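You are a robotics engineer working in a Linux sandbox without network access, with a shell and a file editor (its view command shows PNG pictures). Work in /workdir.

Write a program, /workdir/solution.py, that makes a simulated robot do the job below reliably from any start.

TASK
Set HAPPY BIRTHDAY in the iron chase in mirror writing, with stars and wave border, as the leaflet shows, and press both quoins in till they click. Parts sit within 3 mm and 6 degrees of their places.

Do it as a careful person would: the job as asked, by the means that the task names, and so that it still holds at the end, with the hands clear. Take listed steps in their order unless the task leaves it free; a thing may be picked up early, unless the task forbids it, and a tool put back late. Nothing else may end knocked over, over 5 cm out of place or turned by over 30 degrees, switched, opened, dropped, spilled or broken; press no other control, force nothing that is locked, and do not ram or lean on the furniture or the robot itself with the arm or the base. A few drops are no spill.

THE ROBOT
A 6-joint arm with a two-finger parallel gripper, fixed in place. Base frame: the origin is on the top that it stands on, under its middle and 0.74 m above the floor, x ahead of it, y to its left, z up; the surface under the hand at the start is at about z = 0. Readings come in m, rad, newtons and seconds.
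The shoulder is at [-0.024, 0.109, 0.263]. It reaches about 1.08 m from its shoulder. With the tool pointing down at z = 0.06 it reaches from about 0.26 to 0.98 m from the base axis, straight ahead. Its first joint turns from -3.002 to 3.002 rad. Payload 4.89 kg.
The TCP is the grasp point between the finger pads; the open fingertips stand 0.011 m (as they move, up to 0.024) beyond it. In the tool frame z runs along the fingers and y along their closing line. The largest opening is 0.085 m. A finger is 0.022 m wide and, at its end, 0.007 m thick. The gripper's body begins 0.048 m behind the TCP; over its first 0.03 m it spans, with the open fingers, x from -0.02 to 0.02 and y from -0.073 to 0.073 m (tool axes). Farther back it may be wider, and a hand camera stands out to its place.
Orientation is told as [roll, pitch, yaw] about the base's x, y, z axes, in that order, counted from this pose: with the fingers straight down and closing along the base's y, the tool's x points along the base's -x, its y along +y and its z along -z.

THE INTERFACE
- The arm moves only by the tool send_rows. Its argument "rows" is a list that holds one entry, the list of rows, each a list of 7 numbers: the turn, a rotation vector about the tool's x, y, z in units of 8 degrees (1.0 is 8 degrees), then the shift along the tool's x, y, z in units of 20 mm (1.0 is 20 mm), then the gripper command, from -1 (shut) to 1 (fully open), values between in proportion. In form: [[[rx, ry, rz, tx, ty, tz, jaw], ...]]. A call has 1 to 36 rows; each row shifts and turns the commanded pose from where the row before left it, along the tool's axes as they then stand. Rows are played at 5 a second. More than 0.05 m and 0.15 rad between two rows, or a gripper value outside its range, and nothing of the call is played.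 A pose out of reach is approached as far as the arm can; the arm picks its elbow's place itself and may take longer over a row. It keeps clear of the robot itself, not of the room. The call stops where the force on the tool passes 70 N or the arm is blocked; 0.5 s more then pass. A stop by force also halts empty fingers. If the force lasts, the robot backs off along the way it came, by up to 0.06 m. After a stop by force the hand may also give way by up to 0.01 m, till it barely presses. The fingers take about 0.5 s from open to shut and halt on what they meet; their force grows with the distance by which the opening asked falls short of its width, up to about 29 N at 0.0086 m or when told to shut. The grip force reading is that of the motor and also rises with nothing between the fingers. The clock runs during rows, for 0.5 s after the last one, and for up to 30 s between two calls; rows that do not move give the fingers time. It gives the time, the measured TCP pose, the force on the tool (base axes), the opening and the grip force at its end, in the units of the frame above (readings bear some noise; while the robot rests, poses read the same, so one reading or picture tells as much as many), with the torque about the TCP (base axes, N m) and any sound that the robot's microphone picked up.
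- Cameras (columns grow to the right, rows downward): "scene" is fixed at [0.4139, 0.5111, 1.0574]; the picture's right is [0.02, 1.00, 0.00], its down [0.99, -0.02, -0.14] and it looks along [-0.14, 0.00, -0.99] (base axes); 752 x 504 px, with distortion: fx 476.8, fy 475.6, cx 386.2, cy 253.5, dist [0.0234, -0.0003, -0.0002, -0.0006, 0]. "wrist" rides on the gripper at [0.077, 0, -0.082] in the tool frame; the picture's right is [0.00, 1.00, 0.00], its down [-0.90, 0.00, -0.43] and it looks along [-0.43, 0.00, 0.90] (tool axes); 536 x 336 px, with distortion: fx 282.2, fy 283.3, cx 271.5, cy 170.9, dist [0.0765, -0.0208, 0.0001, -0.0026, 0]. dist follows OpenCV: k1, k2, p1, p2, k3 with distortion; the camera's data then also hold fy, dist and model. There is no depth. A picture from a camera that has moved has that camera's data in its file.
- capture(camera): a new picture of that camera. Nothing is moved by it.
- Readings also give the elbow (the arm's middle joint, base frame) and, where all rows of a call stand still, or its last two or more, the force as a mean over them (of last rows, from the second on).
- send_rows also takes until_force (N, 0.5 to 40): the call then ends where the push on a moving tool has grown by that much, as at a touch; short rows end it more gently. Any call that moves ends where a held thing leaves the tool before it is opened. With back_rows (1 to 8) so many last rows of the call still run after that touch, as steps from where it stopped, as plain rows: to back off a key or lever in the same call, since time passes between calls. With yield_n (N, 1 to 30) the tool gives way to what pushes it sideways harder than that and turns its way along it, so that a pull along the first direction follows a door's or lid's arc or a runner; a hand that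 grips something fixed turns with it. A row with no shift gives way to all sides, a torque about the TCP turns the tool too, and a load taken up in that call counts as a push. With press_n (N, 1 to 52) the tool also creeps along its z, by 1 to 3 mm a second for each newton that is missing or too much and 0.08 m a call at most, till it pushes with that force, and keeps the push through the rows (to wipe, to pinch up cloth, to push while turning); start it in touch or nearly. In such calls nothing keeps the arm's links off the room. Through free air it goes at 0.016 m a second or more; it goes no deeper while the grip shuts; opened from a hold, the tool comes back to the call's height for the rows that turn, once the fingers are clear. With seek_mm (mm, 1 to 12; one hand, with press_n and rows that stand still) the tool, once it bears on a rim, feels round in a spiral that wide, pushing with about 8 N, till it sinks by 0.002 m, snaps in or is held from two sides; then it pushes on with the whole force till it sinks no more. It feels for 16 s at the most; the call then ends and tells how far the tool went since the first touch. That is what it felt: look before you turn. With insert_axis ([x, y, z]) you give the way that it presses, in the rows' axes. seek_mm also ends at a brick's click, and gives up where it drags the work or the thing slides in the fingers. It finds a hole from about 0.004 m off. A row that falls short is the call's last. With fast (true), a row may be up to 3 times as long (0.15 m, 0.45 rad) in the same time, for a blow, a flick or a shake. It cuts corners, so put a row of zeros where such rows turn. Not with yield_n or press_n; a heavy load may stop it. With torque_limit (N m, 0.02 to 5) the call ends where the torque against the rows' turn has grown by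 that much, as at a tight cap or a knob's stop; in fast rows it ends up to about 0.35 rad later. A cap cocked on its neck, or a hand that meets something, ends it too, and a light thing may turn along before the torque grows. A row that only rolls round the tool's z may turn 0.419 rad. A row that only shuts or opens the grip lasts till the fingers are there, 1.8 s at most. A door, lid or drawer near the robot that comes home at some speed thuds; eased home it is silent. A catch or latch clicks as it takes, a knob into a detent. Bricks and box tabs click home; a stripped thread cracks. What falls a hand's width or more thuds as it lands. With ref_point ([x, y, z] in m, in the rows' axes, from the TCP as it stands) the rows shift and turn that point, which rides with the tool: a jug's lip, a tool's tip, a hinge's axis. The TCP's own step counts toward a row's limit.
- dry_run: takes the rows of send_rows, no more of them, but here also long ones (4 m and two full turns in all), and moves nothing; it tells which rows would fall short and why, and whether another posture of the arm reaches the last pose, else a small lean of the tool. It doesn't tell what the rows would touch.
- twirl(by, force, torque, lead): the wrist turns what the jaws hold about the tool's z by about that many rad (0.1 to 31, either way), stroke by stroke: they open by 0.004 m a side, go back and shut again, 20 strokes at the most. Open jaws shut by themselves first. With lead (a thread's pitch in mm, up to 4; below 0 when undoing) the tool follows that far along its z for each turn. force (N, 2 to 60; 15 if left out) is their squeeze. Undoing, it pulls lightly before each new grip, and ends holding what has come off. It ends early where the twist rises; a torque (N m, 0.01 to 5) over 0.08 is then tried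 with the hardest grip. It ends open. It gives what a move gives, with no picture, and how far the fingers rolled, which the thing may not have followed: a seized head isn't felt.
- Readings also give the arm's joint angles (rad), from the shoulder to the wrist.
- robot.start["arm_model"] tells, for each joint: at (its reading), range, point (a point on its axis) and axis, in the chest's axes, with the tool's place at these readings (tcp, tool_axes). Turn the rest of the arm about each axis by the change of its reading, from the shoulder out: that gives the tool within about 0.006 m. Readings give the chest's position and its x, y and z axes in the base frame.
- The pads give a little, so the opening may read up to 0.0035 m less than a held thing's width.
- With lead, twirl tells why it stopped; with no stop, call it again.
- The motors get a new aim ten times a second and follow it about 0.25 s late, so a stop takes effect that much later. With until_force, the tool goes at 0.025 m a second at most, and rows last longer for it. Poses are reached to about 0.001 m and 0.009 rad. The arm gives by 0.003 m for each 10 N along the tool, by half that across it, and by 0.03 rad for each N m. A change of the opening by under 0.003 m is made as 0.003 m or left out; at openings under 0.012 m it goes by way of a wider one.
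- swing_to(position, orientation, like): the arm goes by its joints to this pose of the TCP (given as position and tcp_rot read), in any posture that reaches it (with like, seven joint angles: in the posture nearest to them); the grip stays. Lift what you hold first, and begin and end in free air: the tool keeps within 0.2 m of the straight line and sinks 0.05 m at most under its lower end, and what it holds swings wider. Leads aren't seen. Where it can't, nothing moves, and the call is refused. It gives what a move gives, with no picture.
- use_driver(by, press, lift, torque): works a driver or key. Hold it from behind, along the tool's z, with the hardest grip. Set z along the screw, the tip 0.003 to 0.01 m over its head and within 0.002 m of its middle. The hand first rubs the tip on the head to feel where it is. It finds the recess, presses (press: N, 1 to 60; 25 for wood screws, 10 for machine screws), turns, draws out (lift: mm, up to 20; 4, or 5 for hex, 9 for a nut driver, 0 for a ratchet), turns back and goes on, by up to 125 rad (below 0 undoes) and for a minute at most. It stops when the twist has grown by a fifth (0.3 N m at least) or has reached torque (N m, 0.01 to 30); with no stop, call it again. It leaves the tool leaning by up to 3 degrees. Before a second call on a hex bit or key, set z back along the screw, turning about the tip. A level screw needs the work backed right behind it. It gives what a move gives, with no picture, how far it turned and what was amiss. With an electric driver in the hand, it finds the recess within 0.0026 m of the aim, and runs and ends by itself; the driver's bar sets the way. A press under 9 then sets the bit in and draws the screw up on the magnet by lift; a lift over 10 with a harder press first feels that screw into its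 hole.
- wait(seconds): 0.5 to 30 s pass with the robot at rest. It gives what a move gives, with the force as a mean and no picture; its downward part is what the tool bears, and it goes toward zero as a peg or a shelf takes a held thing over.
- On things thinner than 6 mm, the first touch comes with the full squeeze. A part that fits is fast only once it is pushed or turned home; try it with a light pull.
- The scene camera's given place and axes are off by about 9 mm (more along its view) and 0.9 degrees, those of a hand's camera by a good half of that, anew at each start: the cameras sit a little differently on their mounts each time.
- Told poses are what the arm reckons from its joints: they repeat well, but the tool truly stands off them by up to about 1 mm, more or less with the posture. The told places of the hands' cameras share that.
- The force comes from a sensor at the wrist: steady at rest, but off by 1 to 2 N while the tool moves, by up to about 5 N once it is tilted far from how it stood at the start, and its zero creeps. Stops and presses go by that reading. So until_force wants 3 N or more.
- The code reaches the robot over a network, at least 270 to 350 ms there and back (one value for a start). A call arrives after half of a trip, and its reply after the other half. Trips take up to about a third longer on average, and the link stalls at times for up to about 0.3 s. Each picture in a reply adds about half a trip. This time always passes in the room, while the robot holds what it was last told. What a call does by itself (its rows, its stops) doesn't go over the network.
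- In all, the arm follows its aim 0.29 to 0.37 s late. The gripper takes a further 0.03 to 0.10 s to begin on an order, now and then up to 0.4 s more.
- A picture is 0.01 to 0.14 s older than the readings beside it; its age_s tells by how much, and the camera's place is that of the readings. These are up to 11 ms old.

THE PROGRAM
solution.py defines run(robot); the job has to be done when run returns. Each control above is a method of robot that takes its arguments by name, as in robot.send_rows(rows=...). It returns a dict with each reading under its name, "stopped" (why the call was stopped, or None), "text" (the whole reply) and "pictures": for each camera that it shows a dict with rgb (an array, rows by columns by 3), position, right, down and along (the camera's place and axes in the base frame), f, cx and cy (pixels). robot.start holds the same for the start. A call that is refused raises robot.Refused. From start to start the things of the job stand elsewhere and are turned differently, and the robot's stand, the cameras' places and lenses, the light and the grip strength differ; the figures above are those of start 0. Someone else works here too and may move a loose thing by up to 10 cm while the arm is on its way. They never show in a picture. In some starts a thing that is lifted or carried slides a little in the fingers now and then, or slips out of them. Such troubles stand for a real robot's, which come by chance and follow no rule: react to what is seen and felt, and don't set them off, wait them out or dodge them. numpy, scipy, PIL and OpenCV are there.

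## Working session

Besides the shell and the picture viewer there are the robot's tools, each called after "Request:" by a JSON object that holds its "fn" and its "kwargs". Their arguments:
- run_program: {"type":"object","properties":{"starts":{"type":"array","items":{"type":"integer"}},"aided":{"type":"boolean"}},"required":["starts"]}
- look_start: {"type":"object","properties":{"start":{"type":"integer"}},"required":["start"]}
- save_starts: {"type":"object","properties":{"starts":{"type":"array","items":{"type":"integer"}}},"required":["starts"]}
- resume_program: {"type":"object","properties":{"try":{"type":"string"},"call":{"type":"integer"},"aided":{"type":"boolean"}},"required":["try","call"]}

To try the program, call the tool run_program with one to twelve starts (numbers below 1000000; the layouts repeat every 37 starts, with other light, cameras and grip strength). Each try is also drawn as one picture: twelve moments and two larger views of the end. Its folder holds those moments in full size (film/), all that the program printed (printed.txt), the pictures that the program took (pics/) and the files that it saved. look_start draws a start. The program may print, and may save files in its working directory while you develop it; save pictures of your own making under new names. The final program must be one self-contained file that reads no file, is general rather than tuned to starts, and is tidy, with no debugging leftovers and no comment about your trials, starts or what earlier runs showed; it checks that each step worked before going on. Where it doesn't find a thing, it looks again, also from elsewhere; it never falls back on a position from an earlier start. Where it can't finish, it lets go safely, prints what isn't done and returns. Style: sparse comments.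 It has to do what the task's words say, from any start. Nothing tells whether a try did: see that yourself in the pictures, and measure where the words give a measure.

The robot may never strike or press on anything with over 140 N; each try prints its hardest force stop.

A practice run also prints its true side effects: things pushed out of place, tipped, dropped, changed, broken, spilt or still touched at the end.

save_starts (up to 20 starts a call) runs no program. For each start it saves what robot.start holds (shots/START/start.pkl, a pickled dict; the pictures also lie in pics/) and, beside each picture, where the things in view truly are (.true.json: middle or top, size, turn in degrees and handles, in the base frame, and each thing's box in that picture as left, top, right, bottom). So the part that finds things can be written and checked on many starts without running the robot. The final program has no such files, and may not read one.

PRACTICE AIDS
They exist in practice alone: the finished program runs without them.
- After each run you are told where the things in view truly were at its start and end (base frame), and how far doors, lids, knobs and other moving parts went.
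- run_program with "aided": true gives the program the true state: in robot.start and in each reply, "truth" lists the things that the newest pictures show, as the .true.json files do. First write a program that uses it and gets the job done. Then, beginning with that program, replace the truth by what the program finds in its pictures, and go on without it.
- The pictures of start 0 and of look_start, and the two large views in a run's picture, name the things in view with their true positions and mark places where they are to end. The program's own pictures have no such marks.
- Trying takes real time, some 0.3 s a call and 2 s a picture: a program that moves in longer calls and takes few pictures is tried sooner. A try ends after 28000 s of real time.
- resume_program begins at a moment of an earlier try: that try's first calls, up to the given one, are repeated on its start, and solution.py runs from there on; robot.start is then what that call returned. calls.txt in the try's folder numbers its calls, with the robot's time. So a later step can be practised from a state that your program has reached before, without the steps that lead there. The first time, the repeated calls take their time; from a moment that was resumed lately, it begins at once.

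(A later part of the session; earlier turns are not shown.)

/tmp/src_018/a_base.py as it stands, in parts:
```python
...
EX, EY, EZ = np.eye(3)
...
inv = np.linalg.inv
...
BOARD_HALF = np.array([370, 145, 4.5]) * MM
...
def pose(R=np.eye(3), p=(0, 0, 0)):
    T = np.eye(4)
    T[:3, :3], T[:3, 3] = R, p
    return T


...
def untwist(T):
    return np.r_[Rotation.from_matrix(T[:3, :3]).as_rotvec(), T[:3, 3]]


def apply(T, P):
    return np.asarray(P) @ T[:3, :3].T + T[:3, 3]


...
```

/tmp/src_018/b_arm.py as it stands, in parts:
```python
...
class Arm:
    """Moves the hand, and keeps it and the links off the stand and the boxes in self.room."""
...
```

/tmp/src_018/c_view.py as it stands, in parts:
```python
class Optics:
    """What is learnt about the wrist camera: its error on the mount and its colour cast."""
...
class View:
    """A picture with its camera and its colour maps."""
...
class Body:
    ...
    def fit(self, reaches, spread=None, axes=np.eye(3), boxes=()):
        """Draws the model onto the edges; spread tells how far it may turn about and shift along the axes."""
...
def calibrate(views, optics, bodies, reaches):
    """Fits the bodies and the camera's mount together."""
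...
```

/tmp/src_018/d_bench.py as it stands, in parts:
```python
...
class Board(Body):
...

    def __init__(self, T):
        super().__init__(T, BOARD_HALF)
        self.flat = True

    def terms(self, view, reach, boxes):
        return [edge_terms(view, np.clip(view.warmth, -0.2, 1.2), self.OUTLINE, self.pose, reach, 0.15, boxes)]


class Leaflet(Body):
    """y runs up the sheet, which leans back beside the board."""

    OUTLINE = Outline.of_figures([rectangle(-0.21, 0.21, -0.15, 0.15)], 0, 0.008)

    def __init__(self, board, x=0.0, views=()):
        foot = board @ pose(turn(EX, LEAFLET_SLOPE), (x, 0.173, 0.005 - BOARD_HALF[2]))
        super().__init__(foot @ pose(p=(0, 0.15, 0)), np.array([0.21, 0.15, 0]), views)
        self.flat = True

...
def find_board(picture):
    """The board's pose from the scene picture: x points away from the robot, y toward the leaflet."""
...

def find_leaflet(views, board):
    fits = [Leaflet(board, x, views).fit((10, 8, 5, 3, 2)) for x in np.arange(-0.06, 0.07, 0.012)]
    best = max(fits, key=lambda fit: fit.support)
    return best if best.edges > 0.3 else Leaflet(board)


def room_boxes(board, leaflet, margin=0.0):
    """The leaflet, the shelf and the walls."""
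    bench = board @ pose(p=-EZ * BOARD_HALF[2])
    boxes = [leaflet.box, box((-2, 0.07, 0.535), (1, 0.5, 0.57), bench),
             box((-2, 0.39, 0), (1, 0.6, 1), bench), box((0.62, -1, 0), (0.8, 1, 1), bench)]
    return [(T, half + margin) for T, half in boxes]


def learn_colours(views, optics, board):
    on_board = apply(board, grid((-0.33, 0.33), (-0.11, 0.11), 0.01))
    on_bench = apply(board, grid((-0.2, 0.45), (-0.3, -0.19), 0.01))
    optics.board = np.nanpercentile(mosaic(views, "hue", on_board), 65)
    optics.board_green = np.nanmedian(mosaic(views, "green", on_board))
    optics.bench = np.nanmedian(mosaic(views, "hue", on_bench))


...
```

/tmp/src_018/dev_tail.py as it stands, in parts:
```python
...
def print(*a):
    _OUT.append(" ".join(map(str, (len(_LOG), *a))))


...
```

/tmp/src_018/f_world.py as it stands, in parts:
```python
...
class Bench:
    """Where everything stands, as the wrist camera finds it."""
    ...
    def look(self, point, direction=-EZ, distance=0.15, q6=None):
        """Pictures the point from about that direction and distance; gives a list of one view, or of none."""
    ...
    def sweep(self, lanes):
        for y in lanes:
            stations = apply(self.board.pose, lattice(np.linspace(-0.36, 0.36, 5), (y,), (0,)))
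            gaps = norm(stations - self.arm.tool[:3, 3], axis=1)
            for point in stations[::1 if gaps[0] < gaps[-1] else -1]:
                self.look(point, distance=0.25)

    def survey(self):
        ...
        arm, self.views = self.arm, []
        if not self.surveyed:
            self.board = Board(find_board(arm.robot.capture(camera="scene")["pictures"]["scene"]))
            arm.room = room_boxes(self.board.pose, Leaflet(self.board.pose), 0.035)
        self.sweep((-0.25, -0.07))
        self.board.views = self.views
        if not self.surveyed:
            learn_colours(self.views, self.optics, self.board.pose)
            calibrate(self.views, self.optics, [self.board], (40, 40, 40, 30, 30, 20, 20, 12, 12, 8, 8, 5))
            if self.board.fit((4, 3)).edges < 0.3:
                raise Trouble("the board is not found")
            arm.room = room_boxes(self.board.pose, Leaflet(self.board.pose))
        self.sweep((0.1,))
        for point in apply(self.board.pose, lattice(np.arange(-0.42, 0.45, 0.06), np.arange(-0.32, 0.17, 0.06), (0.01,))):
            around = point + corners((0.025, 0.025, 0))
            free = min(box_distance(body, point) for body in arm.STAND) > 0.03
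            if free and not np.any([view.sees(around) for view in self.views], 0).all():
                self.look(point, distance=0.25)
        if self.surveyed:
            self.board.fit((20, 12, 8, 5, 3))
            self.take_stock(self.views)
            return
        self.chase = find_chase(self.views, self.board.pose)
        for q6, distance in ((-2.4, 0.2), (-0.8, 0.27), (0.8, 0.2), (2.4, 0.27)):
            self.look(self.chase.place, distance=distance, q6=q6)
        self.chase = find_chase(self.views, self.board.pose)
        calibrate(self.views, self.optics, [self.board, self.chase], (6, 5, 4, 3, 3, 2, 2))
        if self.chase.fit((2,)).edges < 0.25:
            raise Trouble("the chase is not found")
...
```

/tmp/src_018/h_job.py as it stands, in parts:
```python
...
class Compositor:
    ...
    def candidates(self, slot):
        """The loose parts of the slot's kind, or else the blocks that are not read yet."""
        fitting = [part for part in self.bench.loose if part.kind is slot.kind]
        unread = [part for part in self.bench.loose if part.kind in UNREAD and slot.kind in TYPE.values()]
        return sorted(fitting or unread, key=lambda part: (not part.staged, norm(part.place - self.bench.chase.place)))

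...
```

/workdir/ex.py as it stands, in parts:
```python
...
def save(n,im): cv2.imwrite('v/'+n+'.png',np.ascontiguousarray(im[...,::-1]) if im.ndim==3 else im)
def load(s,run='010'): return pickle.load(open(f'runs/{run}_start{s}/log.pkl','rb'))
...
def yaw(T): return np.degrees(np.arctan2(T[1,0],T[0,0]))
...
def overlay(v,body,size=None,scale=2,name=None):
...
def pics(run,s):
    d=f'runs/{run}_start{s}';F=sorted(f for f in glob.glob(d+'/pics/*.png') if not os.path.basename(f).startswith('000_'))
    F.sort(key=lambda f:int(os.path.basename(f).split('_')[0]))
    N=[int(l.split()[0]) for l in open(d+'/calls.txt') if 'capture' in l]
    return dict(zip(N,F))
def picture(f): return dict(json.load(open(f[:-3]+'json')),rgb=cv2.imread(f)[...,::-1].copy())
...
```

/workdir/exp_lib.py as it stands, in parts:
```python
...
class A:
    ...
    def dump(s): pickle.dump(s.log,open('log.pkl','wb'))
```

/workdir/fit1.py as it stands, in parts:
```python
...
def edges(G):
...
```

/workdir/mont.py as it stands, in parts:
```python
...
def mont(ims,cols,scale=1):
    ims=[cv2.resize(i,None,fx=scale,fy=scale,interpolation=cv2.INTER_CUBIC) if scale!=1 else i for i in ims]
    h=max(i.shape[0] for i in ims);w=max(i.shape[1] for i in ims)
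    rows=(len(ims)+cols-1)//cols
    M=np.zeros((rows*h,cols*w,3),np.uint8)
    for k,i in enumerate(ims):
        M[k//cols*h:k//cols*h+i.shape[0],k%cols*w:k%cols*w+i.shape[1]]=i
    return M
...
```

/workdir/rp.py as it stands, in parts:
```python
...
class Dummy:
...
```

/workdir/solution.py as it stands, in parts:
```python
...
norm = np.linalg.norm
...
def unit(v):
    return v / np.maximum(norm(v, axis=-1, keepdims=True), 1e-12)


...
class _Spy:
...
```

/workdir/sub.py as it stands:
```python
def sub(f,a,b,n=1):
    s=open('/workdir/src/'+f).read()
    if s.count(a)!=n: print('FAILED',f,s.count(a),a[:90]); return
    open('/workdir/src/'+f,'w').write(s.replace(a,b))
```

```bash
cd /workdir; sed -n 1,59p runs/018_start9/out.txt | cut -c1-200; tail -5 runs/018_start9/printed.txt | cut -c1-300; sed -n 195,215p runs/018_start9/calls.txt
```

```text
132 part <wave e0.80 L0.96 v1 sure flat > [-31.7 129.   16. ] [  -0.    0. 1000.]
132 part <P e0.74 L0.96 v3 sure flat > [-164.8  -19.8   16. ] [   0.   -0. 1000.]
132 part <P e0.74 L0.94 v5 sure flat > [ -78.8 -192.3    7. ] [  -0.   -0. 1000.]
132 part <I e0.86 L0.94 v5 sure flat > [ -22.  -192.1    7. ] [   0.   -0. 1000.]
132 part <S e0.73 L0.96 v4 sure flat > [-195.7  -85.    16. ] [  -0.   -0. 1000.]
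132 part <H e0.83 L0.95 v5 sure flat > [121.4 -88.9  16. ] [   0.    0. 1000.]
132 part <N e0.70 L0.96 v2 sure flat > [134.4 -20.1  16. ] [  -0.   -0. 1000.]
132 part <A e0.72 L0.93 v4 sure > [ 123.3 -156.8   12.5] [-200.4 -277.8  939.5]
132 part <quoin e0.81 v3 sure flat [0.8, 0.63, 0.47, 0.46]> [-162.1   95.6   13.5] [1000.    0.    0.]
132 part <T e0.76 L0.96 v5 sure flat > [-267.5  -59.    16. ] [   0.   -0. 1000.]
132 part <B e0.88 L0.95 v3 sure flat > [157.5  29.9  16. ] [   0.   -0. 1000.]
132 part <quoin e0.76 v3 sure flat [0.78, 0.69, 0.4, 0.34]> [123.   92.   13.5] [-1000.    -0.     0.]
132 part <A e0.75 L0.96 v3 sure flat > [ 183.4 -104.    16. ] [  -0.   -0. 1000.]
132 part <E e0.77 L0.94 v3 sure flat > [191.3 -20.   16. ] [   0.    0. 1000.]
132 part <H e0.81 L0.94 v3 sure flat > [-248.3   70.9   16. ] [   0.    0. 1000.]
132 part <D e0.74 L0.91 v4 sure > [-296.6 -160.5   11.6] [  5.6 331.8 943.3]
132 part <?20 e0.20 v3 sure flat [0.35, 0.34, 0.31, 0.13]> [-389.9 -125.9    7. ] [   0.   -0. 1000.]
132 part <?12 e0.08 v5 flat [0.24, 0.23, 0.23, 0.23]> [-393.2  -78.8    7. ] [  -0.    0. 1000.]
132 part <?12 e0.12 v5 flat [0.28, 0.27, 0.27, 0.27]> [-392.9  -20.7    7. ] [  -0.   -0. 1000.]
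132 part <Y e0.71 L0.95 v3 sure > [-388.6   37.    15.9] [  9.6   8.4 999.9]
132 part <?20 e0.08 v5 flat [0.23, 0.23, 0.22, 0.22]> [-389.1   83.5    7. ] [  -0.   -0. 1000.]
132 part <?20 e0.12 v5 flat [0.27, 0.27, 0.27, 0.1]> [-389.6  127.5    7. ] [  -0.   -0. 1000.]
132 part <?20 e0.58 v4 sure flat [0.73, 0.65, 0.58, 0.58]> [-282.5  165.8    5.5] [1000.   -0.    0.]
132 part <Y e0.87 L0.96 v1 sure flat > [283.2 144.1  16. ] [   0.    0. 1000.]
132 part <R e0.67 L0.94 v2 sure flat > [267.5 -22.2  16. ] [   0.   -0. 1000.]
132 part <?15 e0.34 v5 flat [0.36, 0.31, 0.31, 0.29]> [355.8  40.   12. ] [-1000.     0.     0.]
132 part <?20 e0.09 v5 flat [0.22, 0.21, 0.18, 0.06]> [-388.5  -45.7    7. ] [  -0.    0. 1000.]
132 shift <?20 e0.58 v4 sure flat [0.73, 0.65, 0.58, 0.58]> [1000.   -0.    0.] [-282.5  165.8    5.5] lean 0.98 0.98 to [1000.    0.    0.] [  60.  -240.     5.5] 
134 confirm ? True <?20 e0.51 v1 flat > [ 0.3 -0.  -0.   0.  -0.1 -1.9]
136 grip 33.9m 34.0m [-2.7 -0.5  3.8  0.1  0.3 -0.8]
139 inspect True <?20 e0.56 v1 > [ 0.  -7.9 -0.   0.2 -0.   0.4]
149 staged <* e0.56 L0.84 v3 sure flat > [1000.    0.    0.] [ 0.1 -0.   2.   0.3  0.3  0.7]
149 shift <* e0.56 L0.84 v3 sure flat > [1000.    0.    0.] [  61.1 -238.6    6. ] lean 0.64 0.77 to [   0.    0. 1000.] [  60. -240.    7.] 
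151 confirm * True <* e0.00 L0.00 v1 flat > [-25.3   0.    0.   -0.    0.3   0.9]
153 grip 33.9m 34.0m [-1.8  0.3  2.4  0.   0.2 -0.1]
156 inspect True <* e0.00 L0.00 v1 > [ 0.  36.2 -0.   1.3  0.4  0.8]
164 staged <* e0.61 L0.94 v2 sure flat > [  -0.    0. 1000.] [-3.1  2.2 -0.8 -0.   0.   1.3]
166 confirm * True <* e0.70 L0.95 v1 flat > [  0.    0.  -10.2   0.2   0.3  -0. ]
168 grip 33.9m 34.0m [-2.   0.  -2.1 -0.1 -0.2  0.6]
171 inspect True <* e0.41 L0.95 v1 > [ 0.  40.7 -0.1  0.8 -0.2  0.5]
171 chase [ 50.   77.6 110.8] [-17.6  12.2  -3.5  -0.8   0.6   0.2]
172 brink False [-4.8  0.3 14.4] bias 0.0m
176 sink 4 True [-4.4  0.3  1.8] [0.5, 0.7, -0.1]
178 slide True [1.2 0.1 2.7] [-1.3, 0.1, -0.7]
181 seated * True <* e0.62 L0.96 v1 > [ 8.3  5.9 -6.  -1.4  0.   0.1] [ 50.8  71.3 108.5]
183 confirm H True <H e0.90 L0.95 v1 flat > [-0.  -0.  -0.1 -0.1 -0.1  0. ]
185 grip 33.9m 34.0m [ 0.   2.  -0.7 -0.2 -0.   0.2]
188 inspect True <H e0.55 L0.78 v1 > [-0.1 35.2  0.1 -0.   0.4  0.3]
188 chase [49.2 41.5 92. ] [-1.5 -0.4  1.7 -0.2 -0.  -0.2]
189 brink False [-5.2 -0.3 14.5] bias 0.2m
192 sink 4 True [-4.7  0.2 10.7] [0.3, 0.4, 0.1]
193 sink 8 False [-4.6  0.2  0.9] [0.4, -0.8, 4.6]
195 slide True [-0.6 -0.2  1.2] [-1.5, 0.6, -0.9]
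198 seated H True <H e0.90 L0.99 v1 > [  3.7 -19.5   3.6  -0.8  -0.4  -1.2] [49.1 57.4 99.8]
200 confirm A True <A e0.86 L0.98 v1 > [-10.1   6.   -3.1  -0.1  -0.    0. ]
202 grip 33.9m 34.0m [ 3.1 -0.7 -2.4  0.4 -0.4  0.8]
204 Looking again: stopped in row 4: the held thing left the tool; the commanded pose is now the measured one
204 trouble 680.40 
213 part <wave e0.80 L0.96 v1 sure flat > [-31.7 129.   16. ] [  -0.    0. 1000.]
10 troubles; 1083 Not done: the quoin of line 2 is not pressed in. 1083 time 3980.0 cpu 1278 calls 1083 pictures 483
195 663.9 s send_rows
196 665.4 s send_rows
197 667.2 s send_rows
198 667.5 s capture
199 671.3 s send_rows
200 671.6 s capture
201 675.5 s send_rows
202 677.1 s send_rows
203 678.9 s send_rows
204 680.4 s send_rows
205 682.1 s send_rows
206 685.3 s send_rows
207 685.8 s capture
208 692.4 s send_rows
209 692.7 s capture
210 700.1 s send_rows
211 700.5 s capture
212 707.6 s send_rows
213 707.9 s capture
214 720.3 s send_rows
215 720.6 s capture
```

View /workdir/runs/018_start9/film.png

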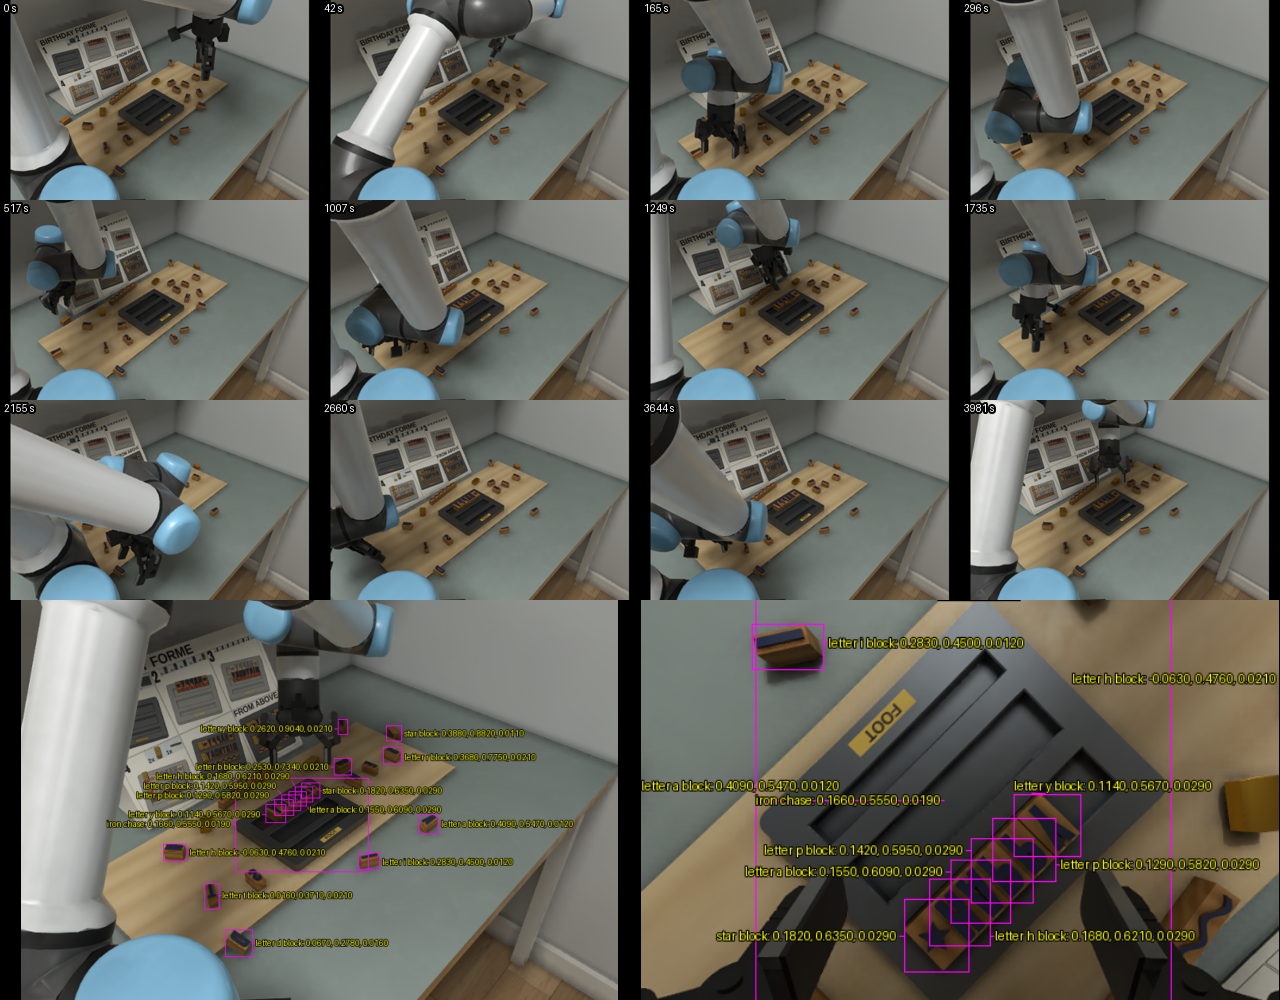

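```bash
cd /workdir; cat ex.py; cat rp.py; cat t23.py | head -50; cat src/dev_tail.py
```

```text
import sys,glob,os,time
os.chdir('/workdir')
SRC=os.environ.get('SRC','src');exec(''.join(open(SRC+'/'+f).read() for f in sorted(os.listdir(SRC)) if f[1]=='_'))
import pickle
from mont import mont
def save(n,im): cv2.imwrite('v/'+n+'.png',np.ascontiguousarray(im[...,::-1]) if im.ndim==3 else im)
def load(s,run='010'): return pickle.load(open(f'runs/{run}_start{s}/log.pkl','rb'))
S10=(2,4,5,6,8,22,25,31)
def tool_of(state): return pose(Rotation.from_euler("xyz", state["tcp_rot"]).as_matrix() @ DOWN, state["position"])
def yaw(T): return np.degrees(np.arctan2(T[1,0],T[0,0]))
np.set_printoptions(precision=3,suppress=True,linewidth=150)
def overlay(v,body,size=None,scale=2,name=None):
    im=v.rgb if name is None else np.dstack([cv2.normalize(getattr(v,name),None,0,255,cv2.NORM_MINMAX).astype(np.uint8)]*3)
    im=cv2.resize(im,None,fx=scale,fy=scale,interpolation=cv2.INTER_CUBIC)
    for b in body if isinstance(body,list) else [body]:
        for o in ([b.kind.outline]+([b.kind.glyph] if b.kind.glyph else []) if hasattr(b,'kind') else [b.OUTLINE]+([b.RIMS] if hasattr(b,'RIMS') else [])):
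            P,_,_=o.visible(b.pose,v)
            for u in (v.project(P)+.5)*scale-.5:cv2.circle(im,tuple(u.round().astype(int)),0,(0,255,0),-1)
    if size:
        c=(v.project(b.place)*scale).astype(int);im=cv2.getRectSubPix(im,(size[0]*scale,size[1]*scale),(float(c[0]),float(c[1])))
    return im
import json
def pics(run,s):
    d=f'runs/{run}_start{s}';F=sorted(f for f in glob.glob(d+'/pics/*.png') if not os.path.basename(f).startswith('000_'))
    F.sort(key=lambda f:int(os.path.basename(f).split('_')[0]))
    N=[int(l.split()[0]) for l in open(d+'/calls.txt') if 'capture' in l]
    return dict(zip(N,F))
def picture(f): return dict(json.load(open(f[:-3]+'json')),rgb=cv2.imread(f)[...,::-1].copy())
def rl(run,s):
    st,L=pickle.load(open(f'runs/{run}_start{s}/log.pkl','rb'));P=pics(run,s)
    for i,(n,k,r) in enumerate(L):
        if n=='capture':r['pictures'][k['camera']]['rgb']=cv2.imread(P[i+1])[...,::-1].copy()
    return st,L
def view_at(L,i,o):
    a=[r for n,k,r in L[:i] if 'position' in r][-1]
    return View(L[i][2]['pictures']['wrist'],o,(tool_of(a),a['opening']))
# replay of a logged run: feeds logged replies to the current code until a call differs / index n
exec(open('/workdir/ex.py').read())
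import builtins
def log(*a): pass
class Stop(Exception): pass
class Replay:
    class Refused(Exception): pass
    def __init__(s,run,st,n):
        s.start,s.L=rl(run,st); s.i=0; s.n=n
    def __getattr__(s,name):
        def call(**k):
            if s.i>=s.n: raise Stop()
            n,kk,r=s.L[s.i]
            if n!=name: print('DIFF',s.i,n,name); raise Stop()
            if n=='send_rows' and (np.shape(k['rows'])!=np.shape(kk['rows']) or np.abs(np.array(k['rows'])-kk['rows']).max()>0.05): print('DIFF rows',s.i); raise Stop()
            s.i+=1; return r
        return call
def replay(run,st,n):
    r=Replay(run,st,n); job=Compositor(r)
    try: job.work()
    except Stop: pass
    return job,r
def keep(job,name):
    job.arm.robot=None
    pickle.dump(job,open('/tmp/'+name+'.pkl','wb'))
class Dummy:
    class Refused(Exception): pass
    def __init__(s,st): s.start=st
def bench_from(run,s,n,upto=None):
    st=pickle.load(open(f'shots/{s%37}/start.pkl','rb'));arm=Arm(Dummy(st));b=Bench(arm)
    P={k:picture(f) for k,f in pics(run,s).items() if k<=n}
    b.board=Board(find_board(P[1]))
    def view(p):
        t=View(p,b.optics).told@inv(b.mount);return View(p,b.optics,(t,0.085))
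    b.all={k:view(p) for k,p in P.items() if k>1};b.view=view
    V=b.views=[v for k,v in b.all.items() if k<=(upto or n)]
    b.board.views=V
    learn_colours(V,b.optics,b.board.pose)
    calibrate(V,b.optics,[b.board],(40,40,40,30,30,20,20,12,12,8,8,5))
    b.chase=find_chase(V,b.board.pose)
    calibrate(V,b.optics,[b.board,b.chase],(6,5,4,3,3,2,2))
    arm.room=room_boxes(b.board.pose,find_leaflet(V,b.board.pose));b.surveyed=True
    return b
exec(open('/workdir/rp.py').read())
def quick(run,s):
    board,chase,room,optics,n=pickle.load(open(f'/tmp/b_{run}_{s}.pkl','rb'))
    st=pickle.load(open(f'shots/{s%37}/start.pkl','rb'));b=Bench(Arm(Dummy(st)));b.optics.__dict__.update(optics.__dict__)
    b.board=Board(board);b.chase=Chase(chase,[]);b.arm.room=room
    for k,f in pics(run,s).items():
        if 1<k<=n:
            p=picture(f);b.views.append(View(p,b.optics,(View(p,b.optics).told@inv(b.mount),0.085)))
    b.optics.iron_green=np.nanmedian(mosaic(b.views,"green",apply(b.chase.pose,grid((-0.09, 0.09), (-0.06, 0.07), 0.005))))
    return b
if __name__=='__main__':
  for a in sys.argv[1:]:
    run,s=a.split('/');s=int(s);b=quick(run,s);t=time.time()
    sp=b.spots(b.views,[]);p,h,l=sp[0]
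    V=best_views(b.views,p,());w=b.identify(V,p,h,True) if l else None
    n=len(b.spots(b.views,[w.box] if w else [],False))
    print(a,l,len(V),w and (w.sure,bool(w.certain),bool(w.flat),round(float(w.likeness()),2),round(float(w.agreement()),2),w.pose[2,:3].round(2),(apply(inv(w.pose),p)[:2]*1e3).round(),(apply(inv(b.board.pose),w.place)*1e3).round()),'others',n,round(time.time()-t,1),flush=True)


# ---- development wrapper ----
import pickle, time, traceback
np.set_printoptions(precision=1, suppress=True, linewidth=200)
_job = run
_LOG = []


def _fmt(x):
    if isinstance(x, Part):
        like = f" L{x.likeness():.2f}" if x.kind.glyph and x.views else ""
        return f"<{x.kind.name}{round(x.half[0]*2e3) if x.kind.name=='?' else ''} e{x.edges:.2f}{like} v{len(x.views)}{' sure'*bool(x.sure)}{' flat'*bool(x.flat)} {getattr(x,'note',[])[:4] or ''}>"
    if isinstance(x, np.ndarray):
        return str(x * 1e3) if np.abs(x).max() < 1.01 else str(x)
    if isinstance(x, float):
        return f"{x*1e3:.1f}m" if abs(x) < 0.1 else f"{x:.2f}"
    return str(x)


_OUT = []
_print = print


def print(*a):
    _OUT.append(" ".join(map(str, (len(_LOG), *a))))


def log(*a):
    print(*map(_fmt, a))


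class _Spy:
    def __init__(self, robot):
        self._r, self.start, self.Refused = robot, robot.start, robot.Refused

    def __getattr__(self, name):
        def call(**k):
            r = getattr(self._r, name)(**k)
            _LOG.append((name, k, r))
            if r.get("heard"):
                log("HEARD", r["heard"])
            return r
        return call


def run(robot):
    t0 = time.process_time()
    try:
        _job(_Spy(robot))
    except Exception:
        print(traceback.format_exc())
    print("time", [r["time"] for *_, r in _LOG if "time" in r][-1], "cpu", round(time.process_time() - t0), "calls", len(_LOG), "pictures", sum(n == "capture" for n, *_ in _LOG))
    open("out.txt", "w").write("\n".join(_OUT))
    _print(sum("Looking again" in x for x in _OUT), "troubles;", *_OUT[-2:])
    if type(robot).__name__ != "Replay":
        for _, _, r in _LOG:
            for p in r.get("pictures", {}).values():
                p.pop("rgb")
        pickle.dump((robot.start, _LOG), open("log.pkl", "wb"))
```

```bash
cd /workdir; export OMP_NUM_THREADS=1; cat > t31.py <<'E'
exec(open('/workdir/rp.py').read())
run,s=sys.argv[1],int(sys.argv[2])
P=pics(run,s);ks=sorted(P)
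st=pickle.load(open(f'shots/{s%37}/start.pkl','rb'));arm=Arm(Dummy(st));b=Bench(arm)
sc=picture(P[1]);T0=find_board(sc);print(T0[:3,3],yaw(T0))
b.board=Board(T0)
def view(p):
    t=View(p,b.optics).told@inv(b.mount);return View(p,b.optics,(t,0.085))
V=b.board.views=[view(picture(P[k])) for k in ks[1:11]]
learn_colours(V,b.optics,b.board.pose)
for r in (40,40,40,30,30,20,20,12,12,8,8,5):
    calibrate(V,b.optics,[b.board],(r,));print(r,apply(inv(T0),b.board.place)*1e3,yaw(b.board.pose),untwist(b.optics.error)*1e3)
print(b.board.fit((4,3)).edges)
v=View(sc,Optics())
save('a',overlay(v,Board(T0),scale=2))
save('b',mont([overlay(x,b.board,scale=1) for x in V],4) if 0 else np.vstack([np.hstack([overlay(x,b.board,scale=1) for x in V[i:i+3]]) for i in (0,3,6)]))
E
python3 t31.py 018 9
```

```text
[0.172 0.63  0.005] 46.0
40 [-5.51  -9.915 -0.   ] 45.186880712811394 [ 1.781  1.357  0.203  0.823 -1.044 -3.751]
40 [-13.647 -12.017  -0.   ] 44.911724551670915 [ 1.208  0.879 -0.535  0.722 -0.725 -3.672]
40 [-20.703 -12.006  -0.   ] 44.90307419008036 [ 1.163  0.564 -0.921  0.627 -0.754 -3.584]
30 [-23.652 -12.317  -0.   ] 44.92545490872279 [ 1.347 -0.36  -1.44   0.438 -0.476 -4.049]
30 [-25.419 -12.782  -0.   ] 44.92640322659274 [ 1.25  -0.968 -1.598  0.208 -0.198 -4.017]
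20 [-26.027 -13.256  -0.   ] 44.958839678872515 [ 1.812 -2.098 -2.136  0.005  0.28  -4.387]
20 [-26.429 -13.708  -0.   ] 44.962745096489726 [ 1.613 -2.563 -2.213 -0.139  0.599 -4.45 ]
12 [-26.359 -14.194  -0.   ] 44.95808125291426 [ 1.982 -3.891 -2.188  0.005  1.218 -4.769]
12 [-26.392 -14.466  -0.   ] 44.95639707422456 [ 1.787 -4.161 -2.137 -0.05   1.435 -4.814]
8 [-26.217 -14.738  -0.   ] 44.92595328325803 [ 1.416 -4.977 -1.666  0.279  1.788 -5.006]
8 [-26.326 -14.971  -0.   ] 44.917630310873676 [ 1.282 -5.178 -1.576  0.268  2.015 -5.04 ]
5 [-26.206 -15.182  -0.   ] 44.87751567569642 [ 0.647 -5.76  -1.077  0.633  2.3   -5.158]
0.6063721077612121
```

View /workdir/v/b.png

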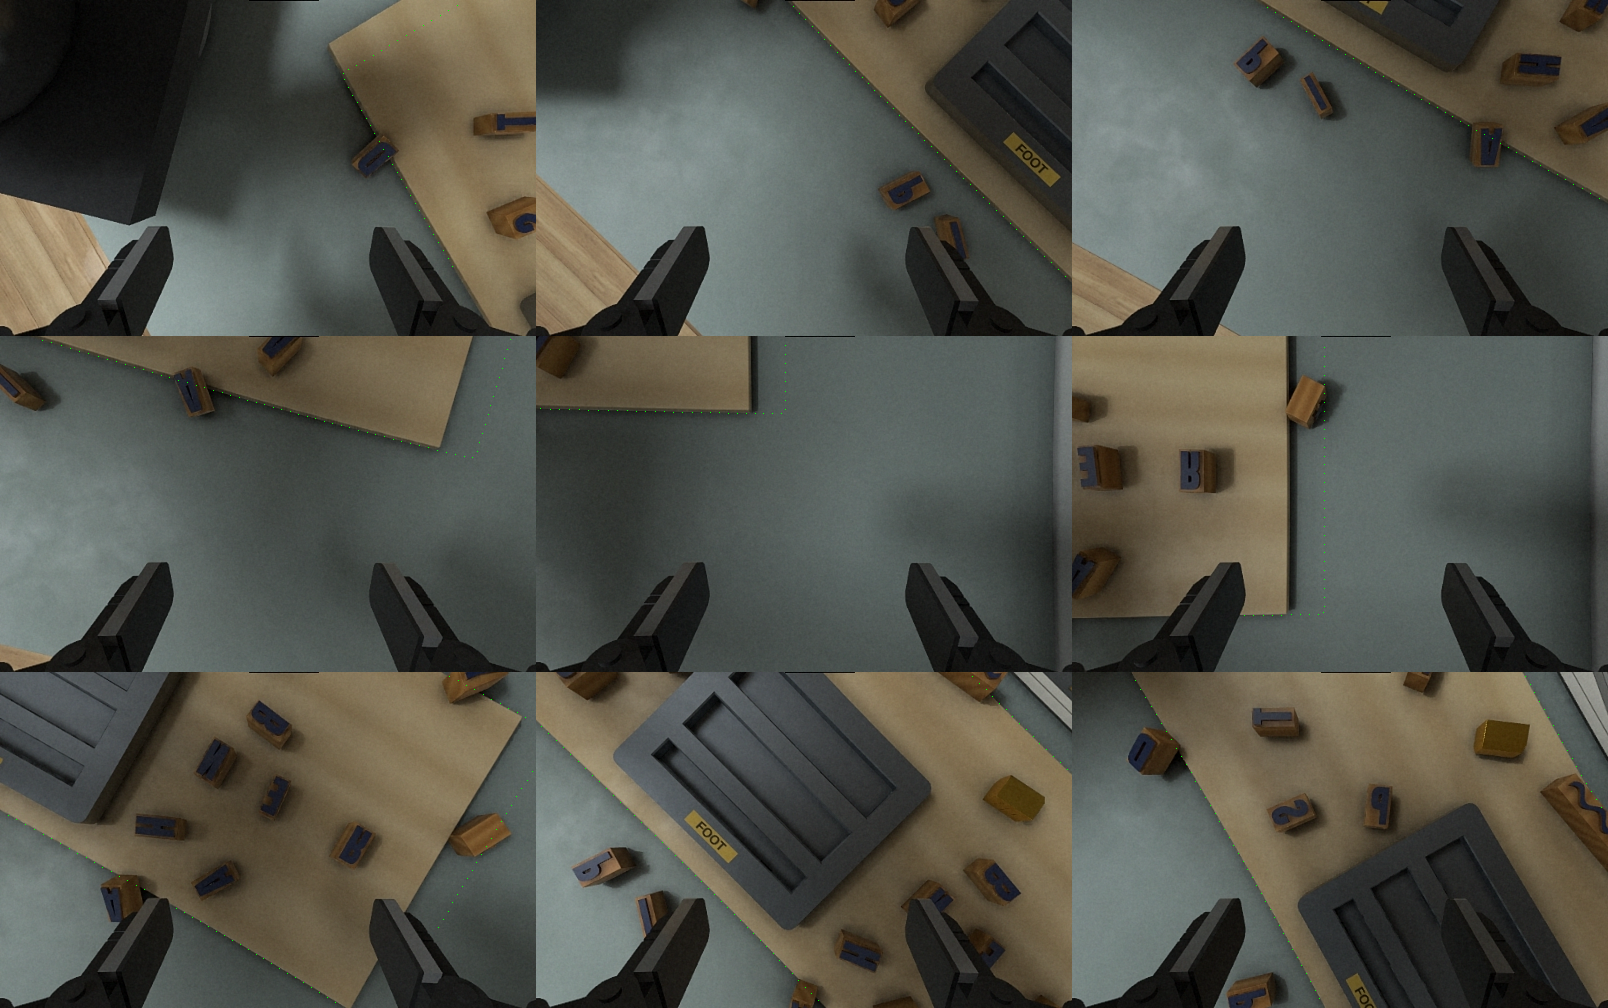

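View /workdir/v/a.png

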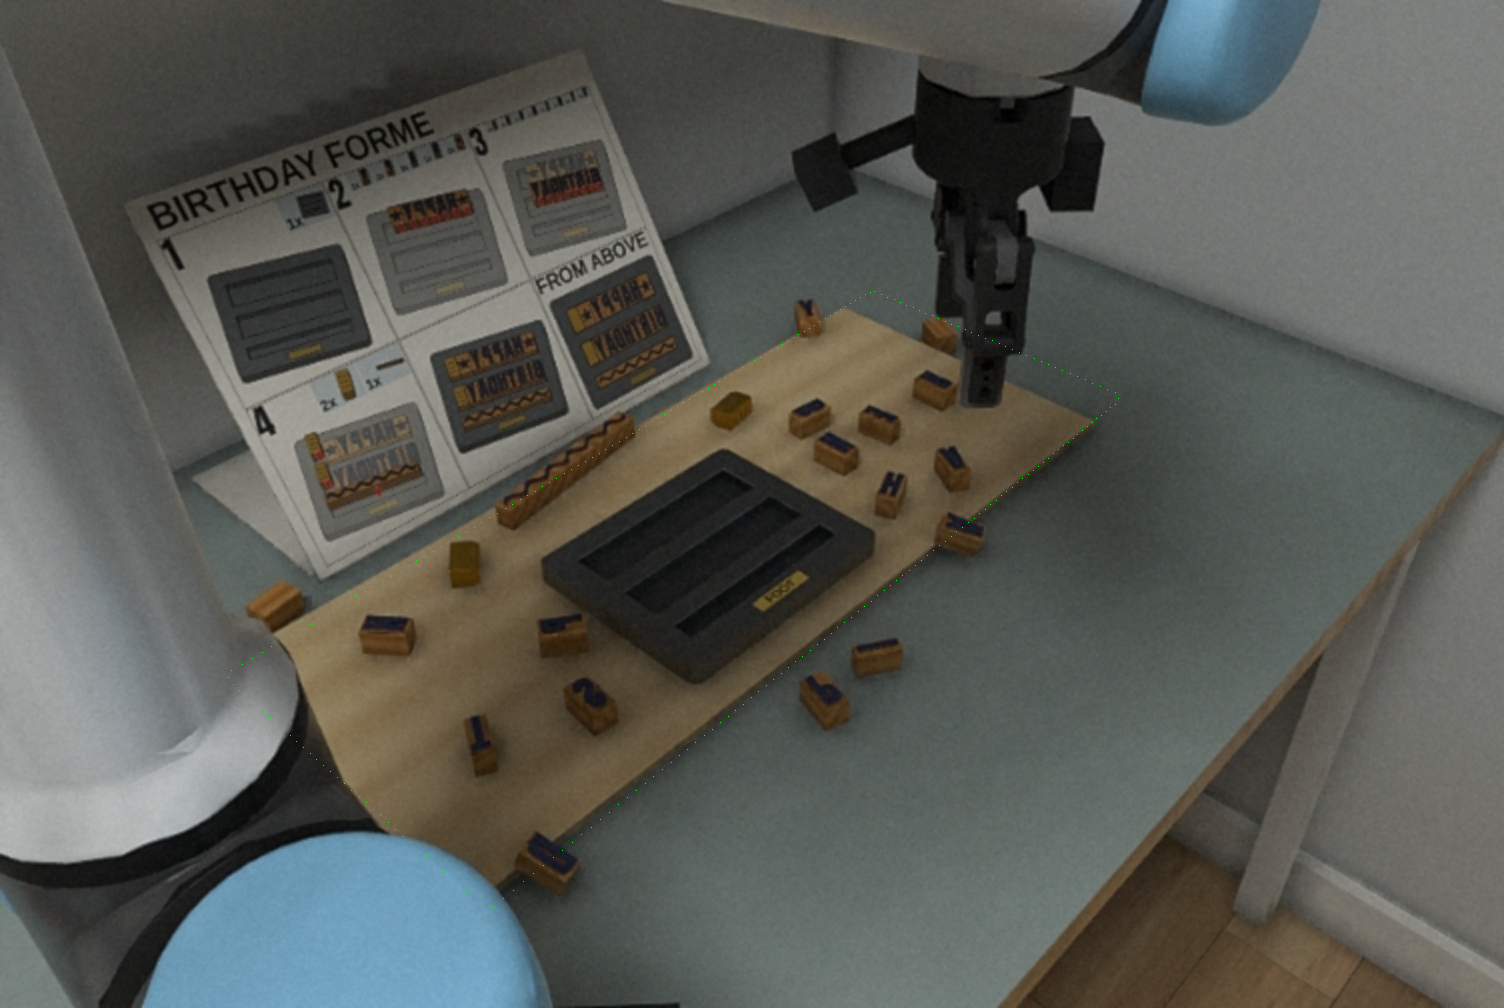

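```bash
cd /workdir; export OMP_NUM_THREADS=1; python3 - <<'E'
from sub import sub
sub('src/d_bench.py','''    def __init__(self, T):
        super().__init__(T, BOARD_HALF)
        self.flat = True
''','''    def __init__(self, T, views=()):
        super().__init__(T, BOARD_HALF, views)
        self.flat = True
''')
sub('src/d_bench.py','''def find_leaflet(views, board):''','''def refit_board(views, board):
    """The board near the pose; its ends are few edges, so they are sought from several places."""
    fits = [Board(board @ pose(p=EX * x), views).fit((20, 20, 12, 8, 5, 3)) for x in np.arange(-0.1, 0.11, 0.02)]
    return max(fits, key=lambda fit: fit.support)


def find_leaflet(views, board):''')
E
cat > t32.py <<'E'
exec(open('/workdir/rp.py').read())
for a in sys.argv[1:]:
  run,s=a.split('/');s=int(s)
  P=pics(run,s);ks=sorted(P)
  st=pickle.load(open(f'shots/{s%37}/start.pkl','rb'));arm=Arm(Dummy(st));b=Bench(arm)
  sc=picture(P[1]);T0=find_board(sc)
  b.board=Board(T0)
  def view(p):
    t=View(p,b.optics).told@inv(b.mount);return View(p,b.optics,(t,0.085))
  V=b.board.views=[view(picture(P[k])) for k in ks[1:11]]
  learn_colours(V,b.optics,b.board.pose)
  calibrate(V,b.optics,[b.board],(40,40,40,30,30,20,20,12));T1=b.board.pose;t=time.time()
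  fits = [Board(T1 @ pose(p=EX * x), V).fit((20, 20, 12, 8, 5, 3)) for x in np.arange(-0.1, 0.11, 0.02)]
  B=max(fits,key=lambda f:f.support);t=time.time()-t
  calibrate(V,b.optics,[B],(8,8,5))
  print(a,(apply(inv(T0),B.place)*1e3).round(),(apply(inv(T1),B.place)*1e3).round(),round(B.fit((4,3)).edges,2),[int(f.support) for f in fits],(apply(inv(B.pose),[0,0,0])*1e3).round(),round(yaw(B.pose),1),round(t,1),flush=True)
E
ls -d runs/01[5-8]_* | tr '\n' ' '; python3 t32.py 018/9 018/2 018/15 018/27 018/6 018/13 017/25 017/31 017/36 017/28
```

```text
runs/015_start8 runs/016_start25 runs/017_start13 runs/017_start15 runs/017_start2 runs/017_start25 runs/017_start27 runs/017_start28 runs/017_start31 runs/017_start36 runs/017_start45 runs/017_start59 runs/017_start6 runs/017_start9 runs/018_start13 runs/018_start15 runs/018_start2 runs/018_start27 runs/018_start6 runs/018_start9 Traceback (most recent call last):
  File "<stdin>", line 2, in <module>
  File "/workdir/sub.py", line 2, in sub
    s=open('/workdir/src/'+f).read()
      ~~~~^^^^^^^^^^^^^^^^^^^
FileNotFoundError: [Errno 2] No such file or directory: '/workdir/src/src/d_bench.py'
Traceback (most recent call last):
  File "/workdir/t32.py", line 13, in <module>
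    fits = [Board(T1 @ pose(p=EX * x), V).fit((20, 20, 12, 8, 5, 3)) for x in np.arange(-0.1, 0.11, 0.02)]
            ~~~~~^^^^^^^^^^^^^^^^^^^^^^^^
TypeError: Board.__init__() takes 2 positional arguments but 3 were given
```

```bash
cd /workdir; export OMP_NUM_THREADS=1; python3 - <<'E'
from sub import sub
sub('d_bench.py','''    def __init__(self, T):
        super().__init__(T, BOARD_HALF)
        self.flat = True
''','''    def __init__(self, T, views=()):
        super().__init__(T, BOARD_HALF, views)
        self.flat = True
''')
sub('d_bench.py','''def find_leaflet(views, board):''','''def refit_board(views, board):
    """The board near the pose; its ends are few edges, so they are sought from several places."""
    fits = [Board(board @ pose(p=EX * x), views).fit((20, 20, 12, 8, 5, 3)) for x in np.arange(-0.1, 0.11, 0.02)]
    return max(fits, key=lambda fit: fit.support)


def find_leaflet(views, board):''')
E
python3 t32.py 018/9 018/2 018/15 018/27 018/6 018/13 017/25 017/31 017/36 017/28 017/9 017/59
```

```text
018/9 [-57. -13.  -0.] [-30.   0.  -0.] 0.81 [283, 289, 299, 408, 415, 305, 299, 290, 280, 282, 278] [-510. -310.   -4.] 44.9 0.8
018/2 [ 6.  4. -0.] [-0. -0. -0.] 0.48 [140, 147, 153, 162, 166, 213, 173, 176, 167, 162, 159] [-511. -259.   -4.] -89.9 0.8
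018/15 [-15.  10.  -0.] [-0. -0. -0.] 0.66 [168, 176, 178, 184, 250, 251, 194, 184, 177, 169, 165] [-560. -213.   -5.] -45.0 0.8
018/27 [ 2. 13.  0.] [-2.  1.  0.] 0.7 [134, 140, 147, 156, 159, 220, 166, 161, 169, 167, 165] [-512. -310.   -4.] -90.0 0.8
018/6 [ 27. -11.   0.] [0. 0. 0.] 0.48 [107, 114, 118, 128, 134, 169, 137, 131, 128, 123, 117] [-562. -311.   -4.] -90.0 0.8
018/13 [11.  9. -0.] [-0. -0. -0.] 0.51 [103, 106, 111, 118, 121, 161, 123, 119, 114, 110, 110] [-460. -313.   -5.] -45.0 0.8
017/25 [-8. -1. -0.] [-0. -0. -0.] 0.81 [276, 291, 295, 310, 408, 398, 319, 309, 300, 292, 291] [-562. -312.   -5.] 44.8 0.9
017/31 [1. 2. 0.] [ 1. -0.  0.] 0.67 [171, 181, 185, 203, 210, 289, 203, 198, 188, 184, 183] [-559. -309.   -5.] 44.9 1.0
017/36 [ 15. -28.  -0.] [-1. -0. -0.] 0.78 [226, 233, 237, 247, 254, 352, 258, 248, 239, 229, 223] [-560. -309.   -4.] 45.0 0.9
017/28 [-17.  -8.  -0.] [-0.  0. -0.] 0.67 [170, 174, 183, 189, 258, 261, 200, 201, 199, 200, 202] [-511. -308.   -5.] -90.0 0.8Traceback (most recent call last):
  File "/workdir/t32.py", line 4, in <module>
    P=pics(run,s);ks=sorted(P)
  File "<string>", line 26, in pics
FileNotFoundError: [Errno 2] No such file or directory: 'runs/017_start9/calls.txt'
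```

```bash
cd /workdir; export OMP_NUM_THREADS=1; python3 - <<'E'
from sub import sub
sub('d_bench.py','''def refit_board(views, board):
    """The board near the pose; its ends are few edges, so they are sought from several places."""
    fits = [Board(board @ pose(p=EX * x), views).fit((20, 20, 12, 8, 5, 3)) for x in np.arange(-0.1, 0.11, 0.02)]
    return max(fits, key=lambda fit: fit.support)


''','')
sub('d_bench.py','''self.OUTLINE, self.pose, reach, 0.15, boxes)]

''','''self.OUTLINE, self.pose, reach, 0.15, boxes)]

    def refit(self):
        """Fits from several places along the board, since its ends are few of its edges."""
        fits = [Board(self.pose @ pose(p=EX * x), self.views).fit((20, 20, 12, 8, 5, 3)) for x in np.arange(-0.1, 0.11, 0.02)]
        self.pose = max(fits, key=lambda fit: fit.support).pose

''')
sub('f_world.py','''            calibrate(self.views, self.optics, [self.board], (40, 40, 40, 30, 30, 20, 20, 12, 12, 8, 8, 5))
''','''            calibrate(self.views, self.optics, [self.board], (40, 40, 40, 30, 30, 20, 20, 12))
            self.board.refit()
            calibrate(self.views, self.optics, [self.board], (12, 8, 8, 5))
''')
sub('f_world.py','''            self.board.fit((20, 12, 8, 5, 3))
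''','''            self.board.refit()
''')
sub('h_job.py','''key=lambda part: (not part.staged, norm(part.place - self.bench.chase.place)))''','''key=lambda part: (part.edges < 0.2, not part.staged, norm(part.place - self.bench.chase.place)))''')
E
cat build.sh; cat > src/exp_shelf.py <<'E'


def run(robot):
    r = _Spy(robot)
    arm = Arm(r); b = Bench(arm)
    b.board = Board(find_board(r.capture(camera="scene")["pictures"]["scene"]))
    arm.room = room_boxes(b.board.pose, Leaflet(b.board.pose), 0.035)
    b.sweep((-0.25, -0.07))
    b.board.views = b.views
    learn_colours(b.views, b.optics, b.board.pose)
    calibrate(b.views, b.optics, [b.board], (40, 40, 40, 30, 30, 20, 20, 12))
    b.board.refit()
    calibrate(b.views, b.optics, [b.board], (12, 8, 8, 5))
    arm.room = room_boxes(b.board.pose, Leaflet(b.board.pose), 0.06)
    B = b.board.pose
    out = []
    for x in (-0.35, -0.1, 0.15):
        for d in ((0, 1, 0.35), (0, 1, -0.1), (0.6, 1, -0.4)):
            v = b.look(apply(B, (x, 0.1, 0.56)), unit(B[:3, :3] @ d), 0.36)
            out.append((x, d, len(_LOG), bool(v)))
    print(out)
    pickle.dump((B, b.optics.error), open("board.pkl", "wb"))
    open("out.txt", "w").write("\n".join(_OUT))
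E
cp solution.py /tmp/solution_018.py; ./build.sh dev; cat src/exp_shelf.py >> solution.py
```

```text
#!/bin/bash
cd /workdir; cat src/?_*.py > solution.py
[ "$1" = dev ] && cat src/dev_tail.py >> solution.py
python3 -m py_compile solution.py
```

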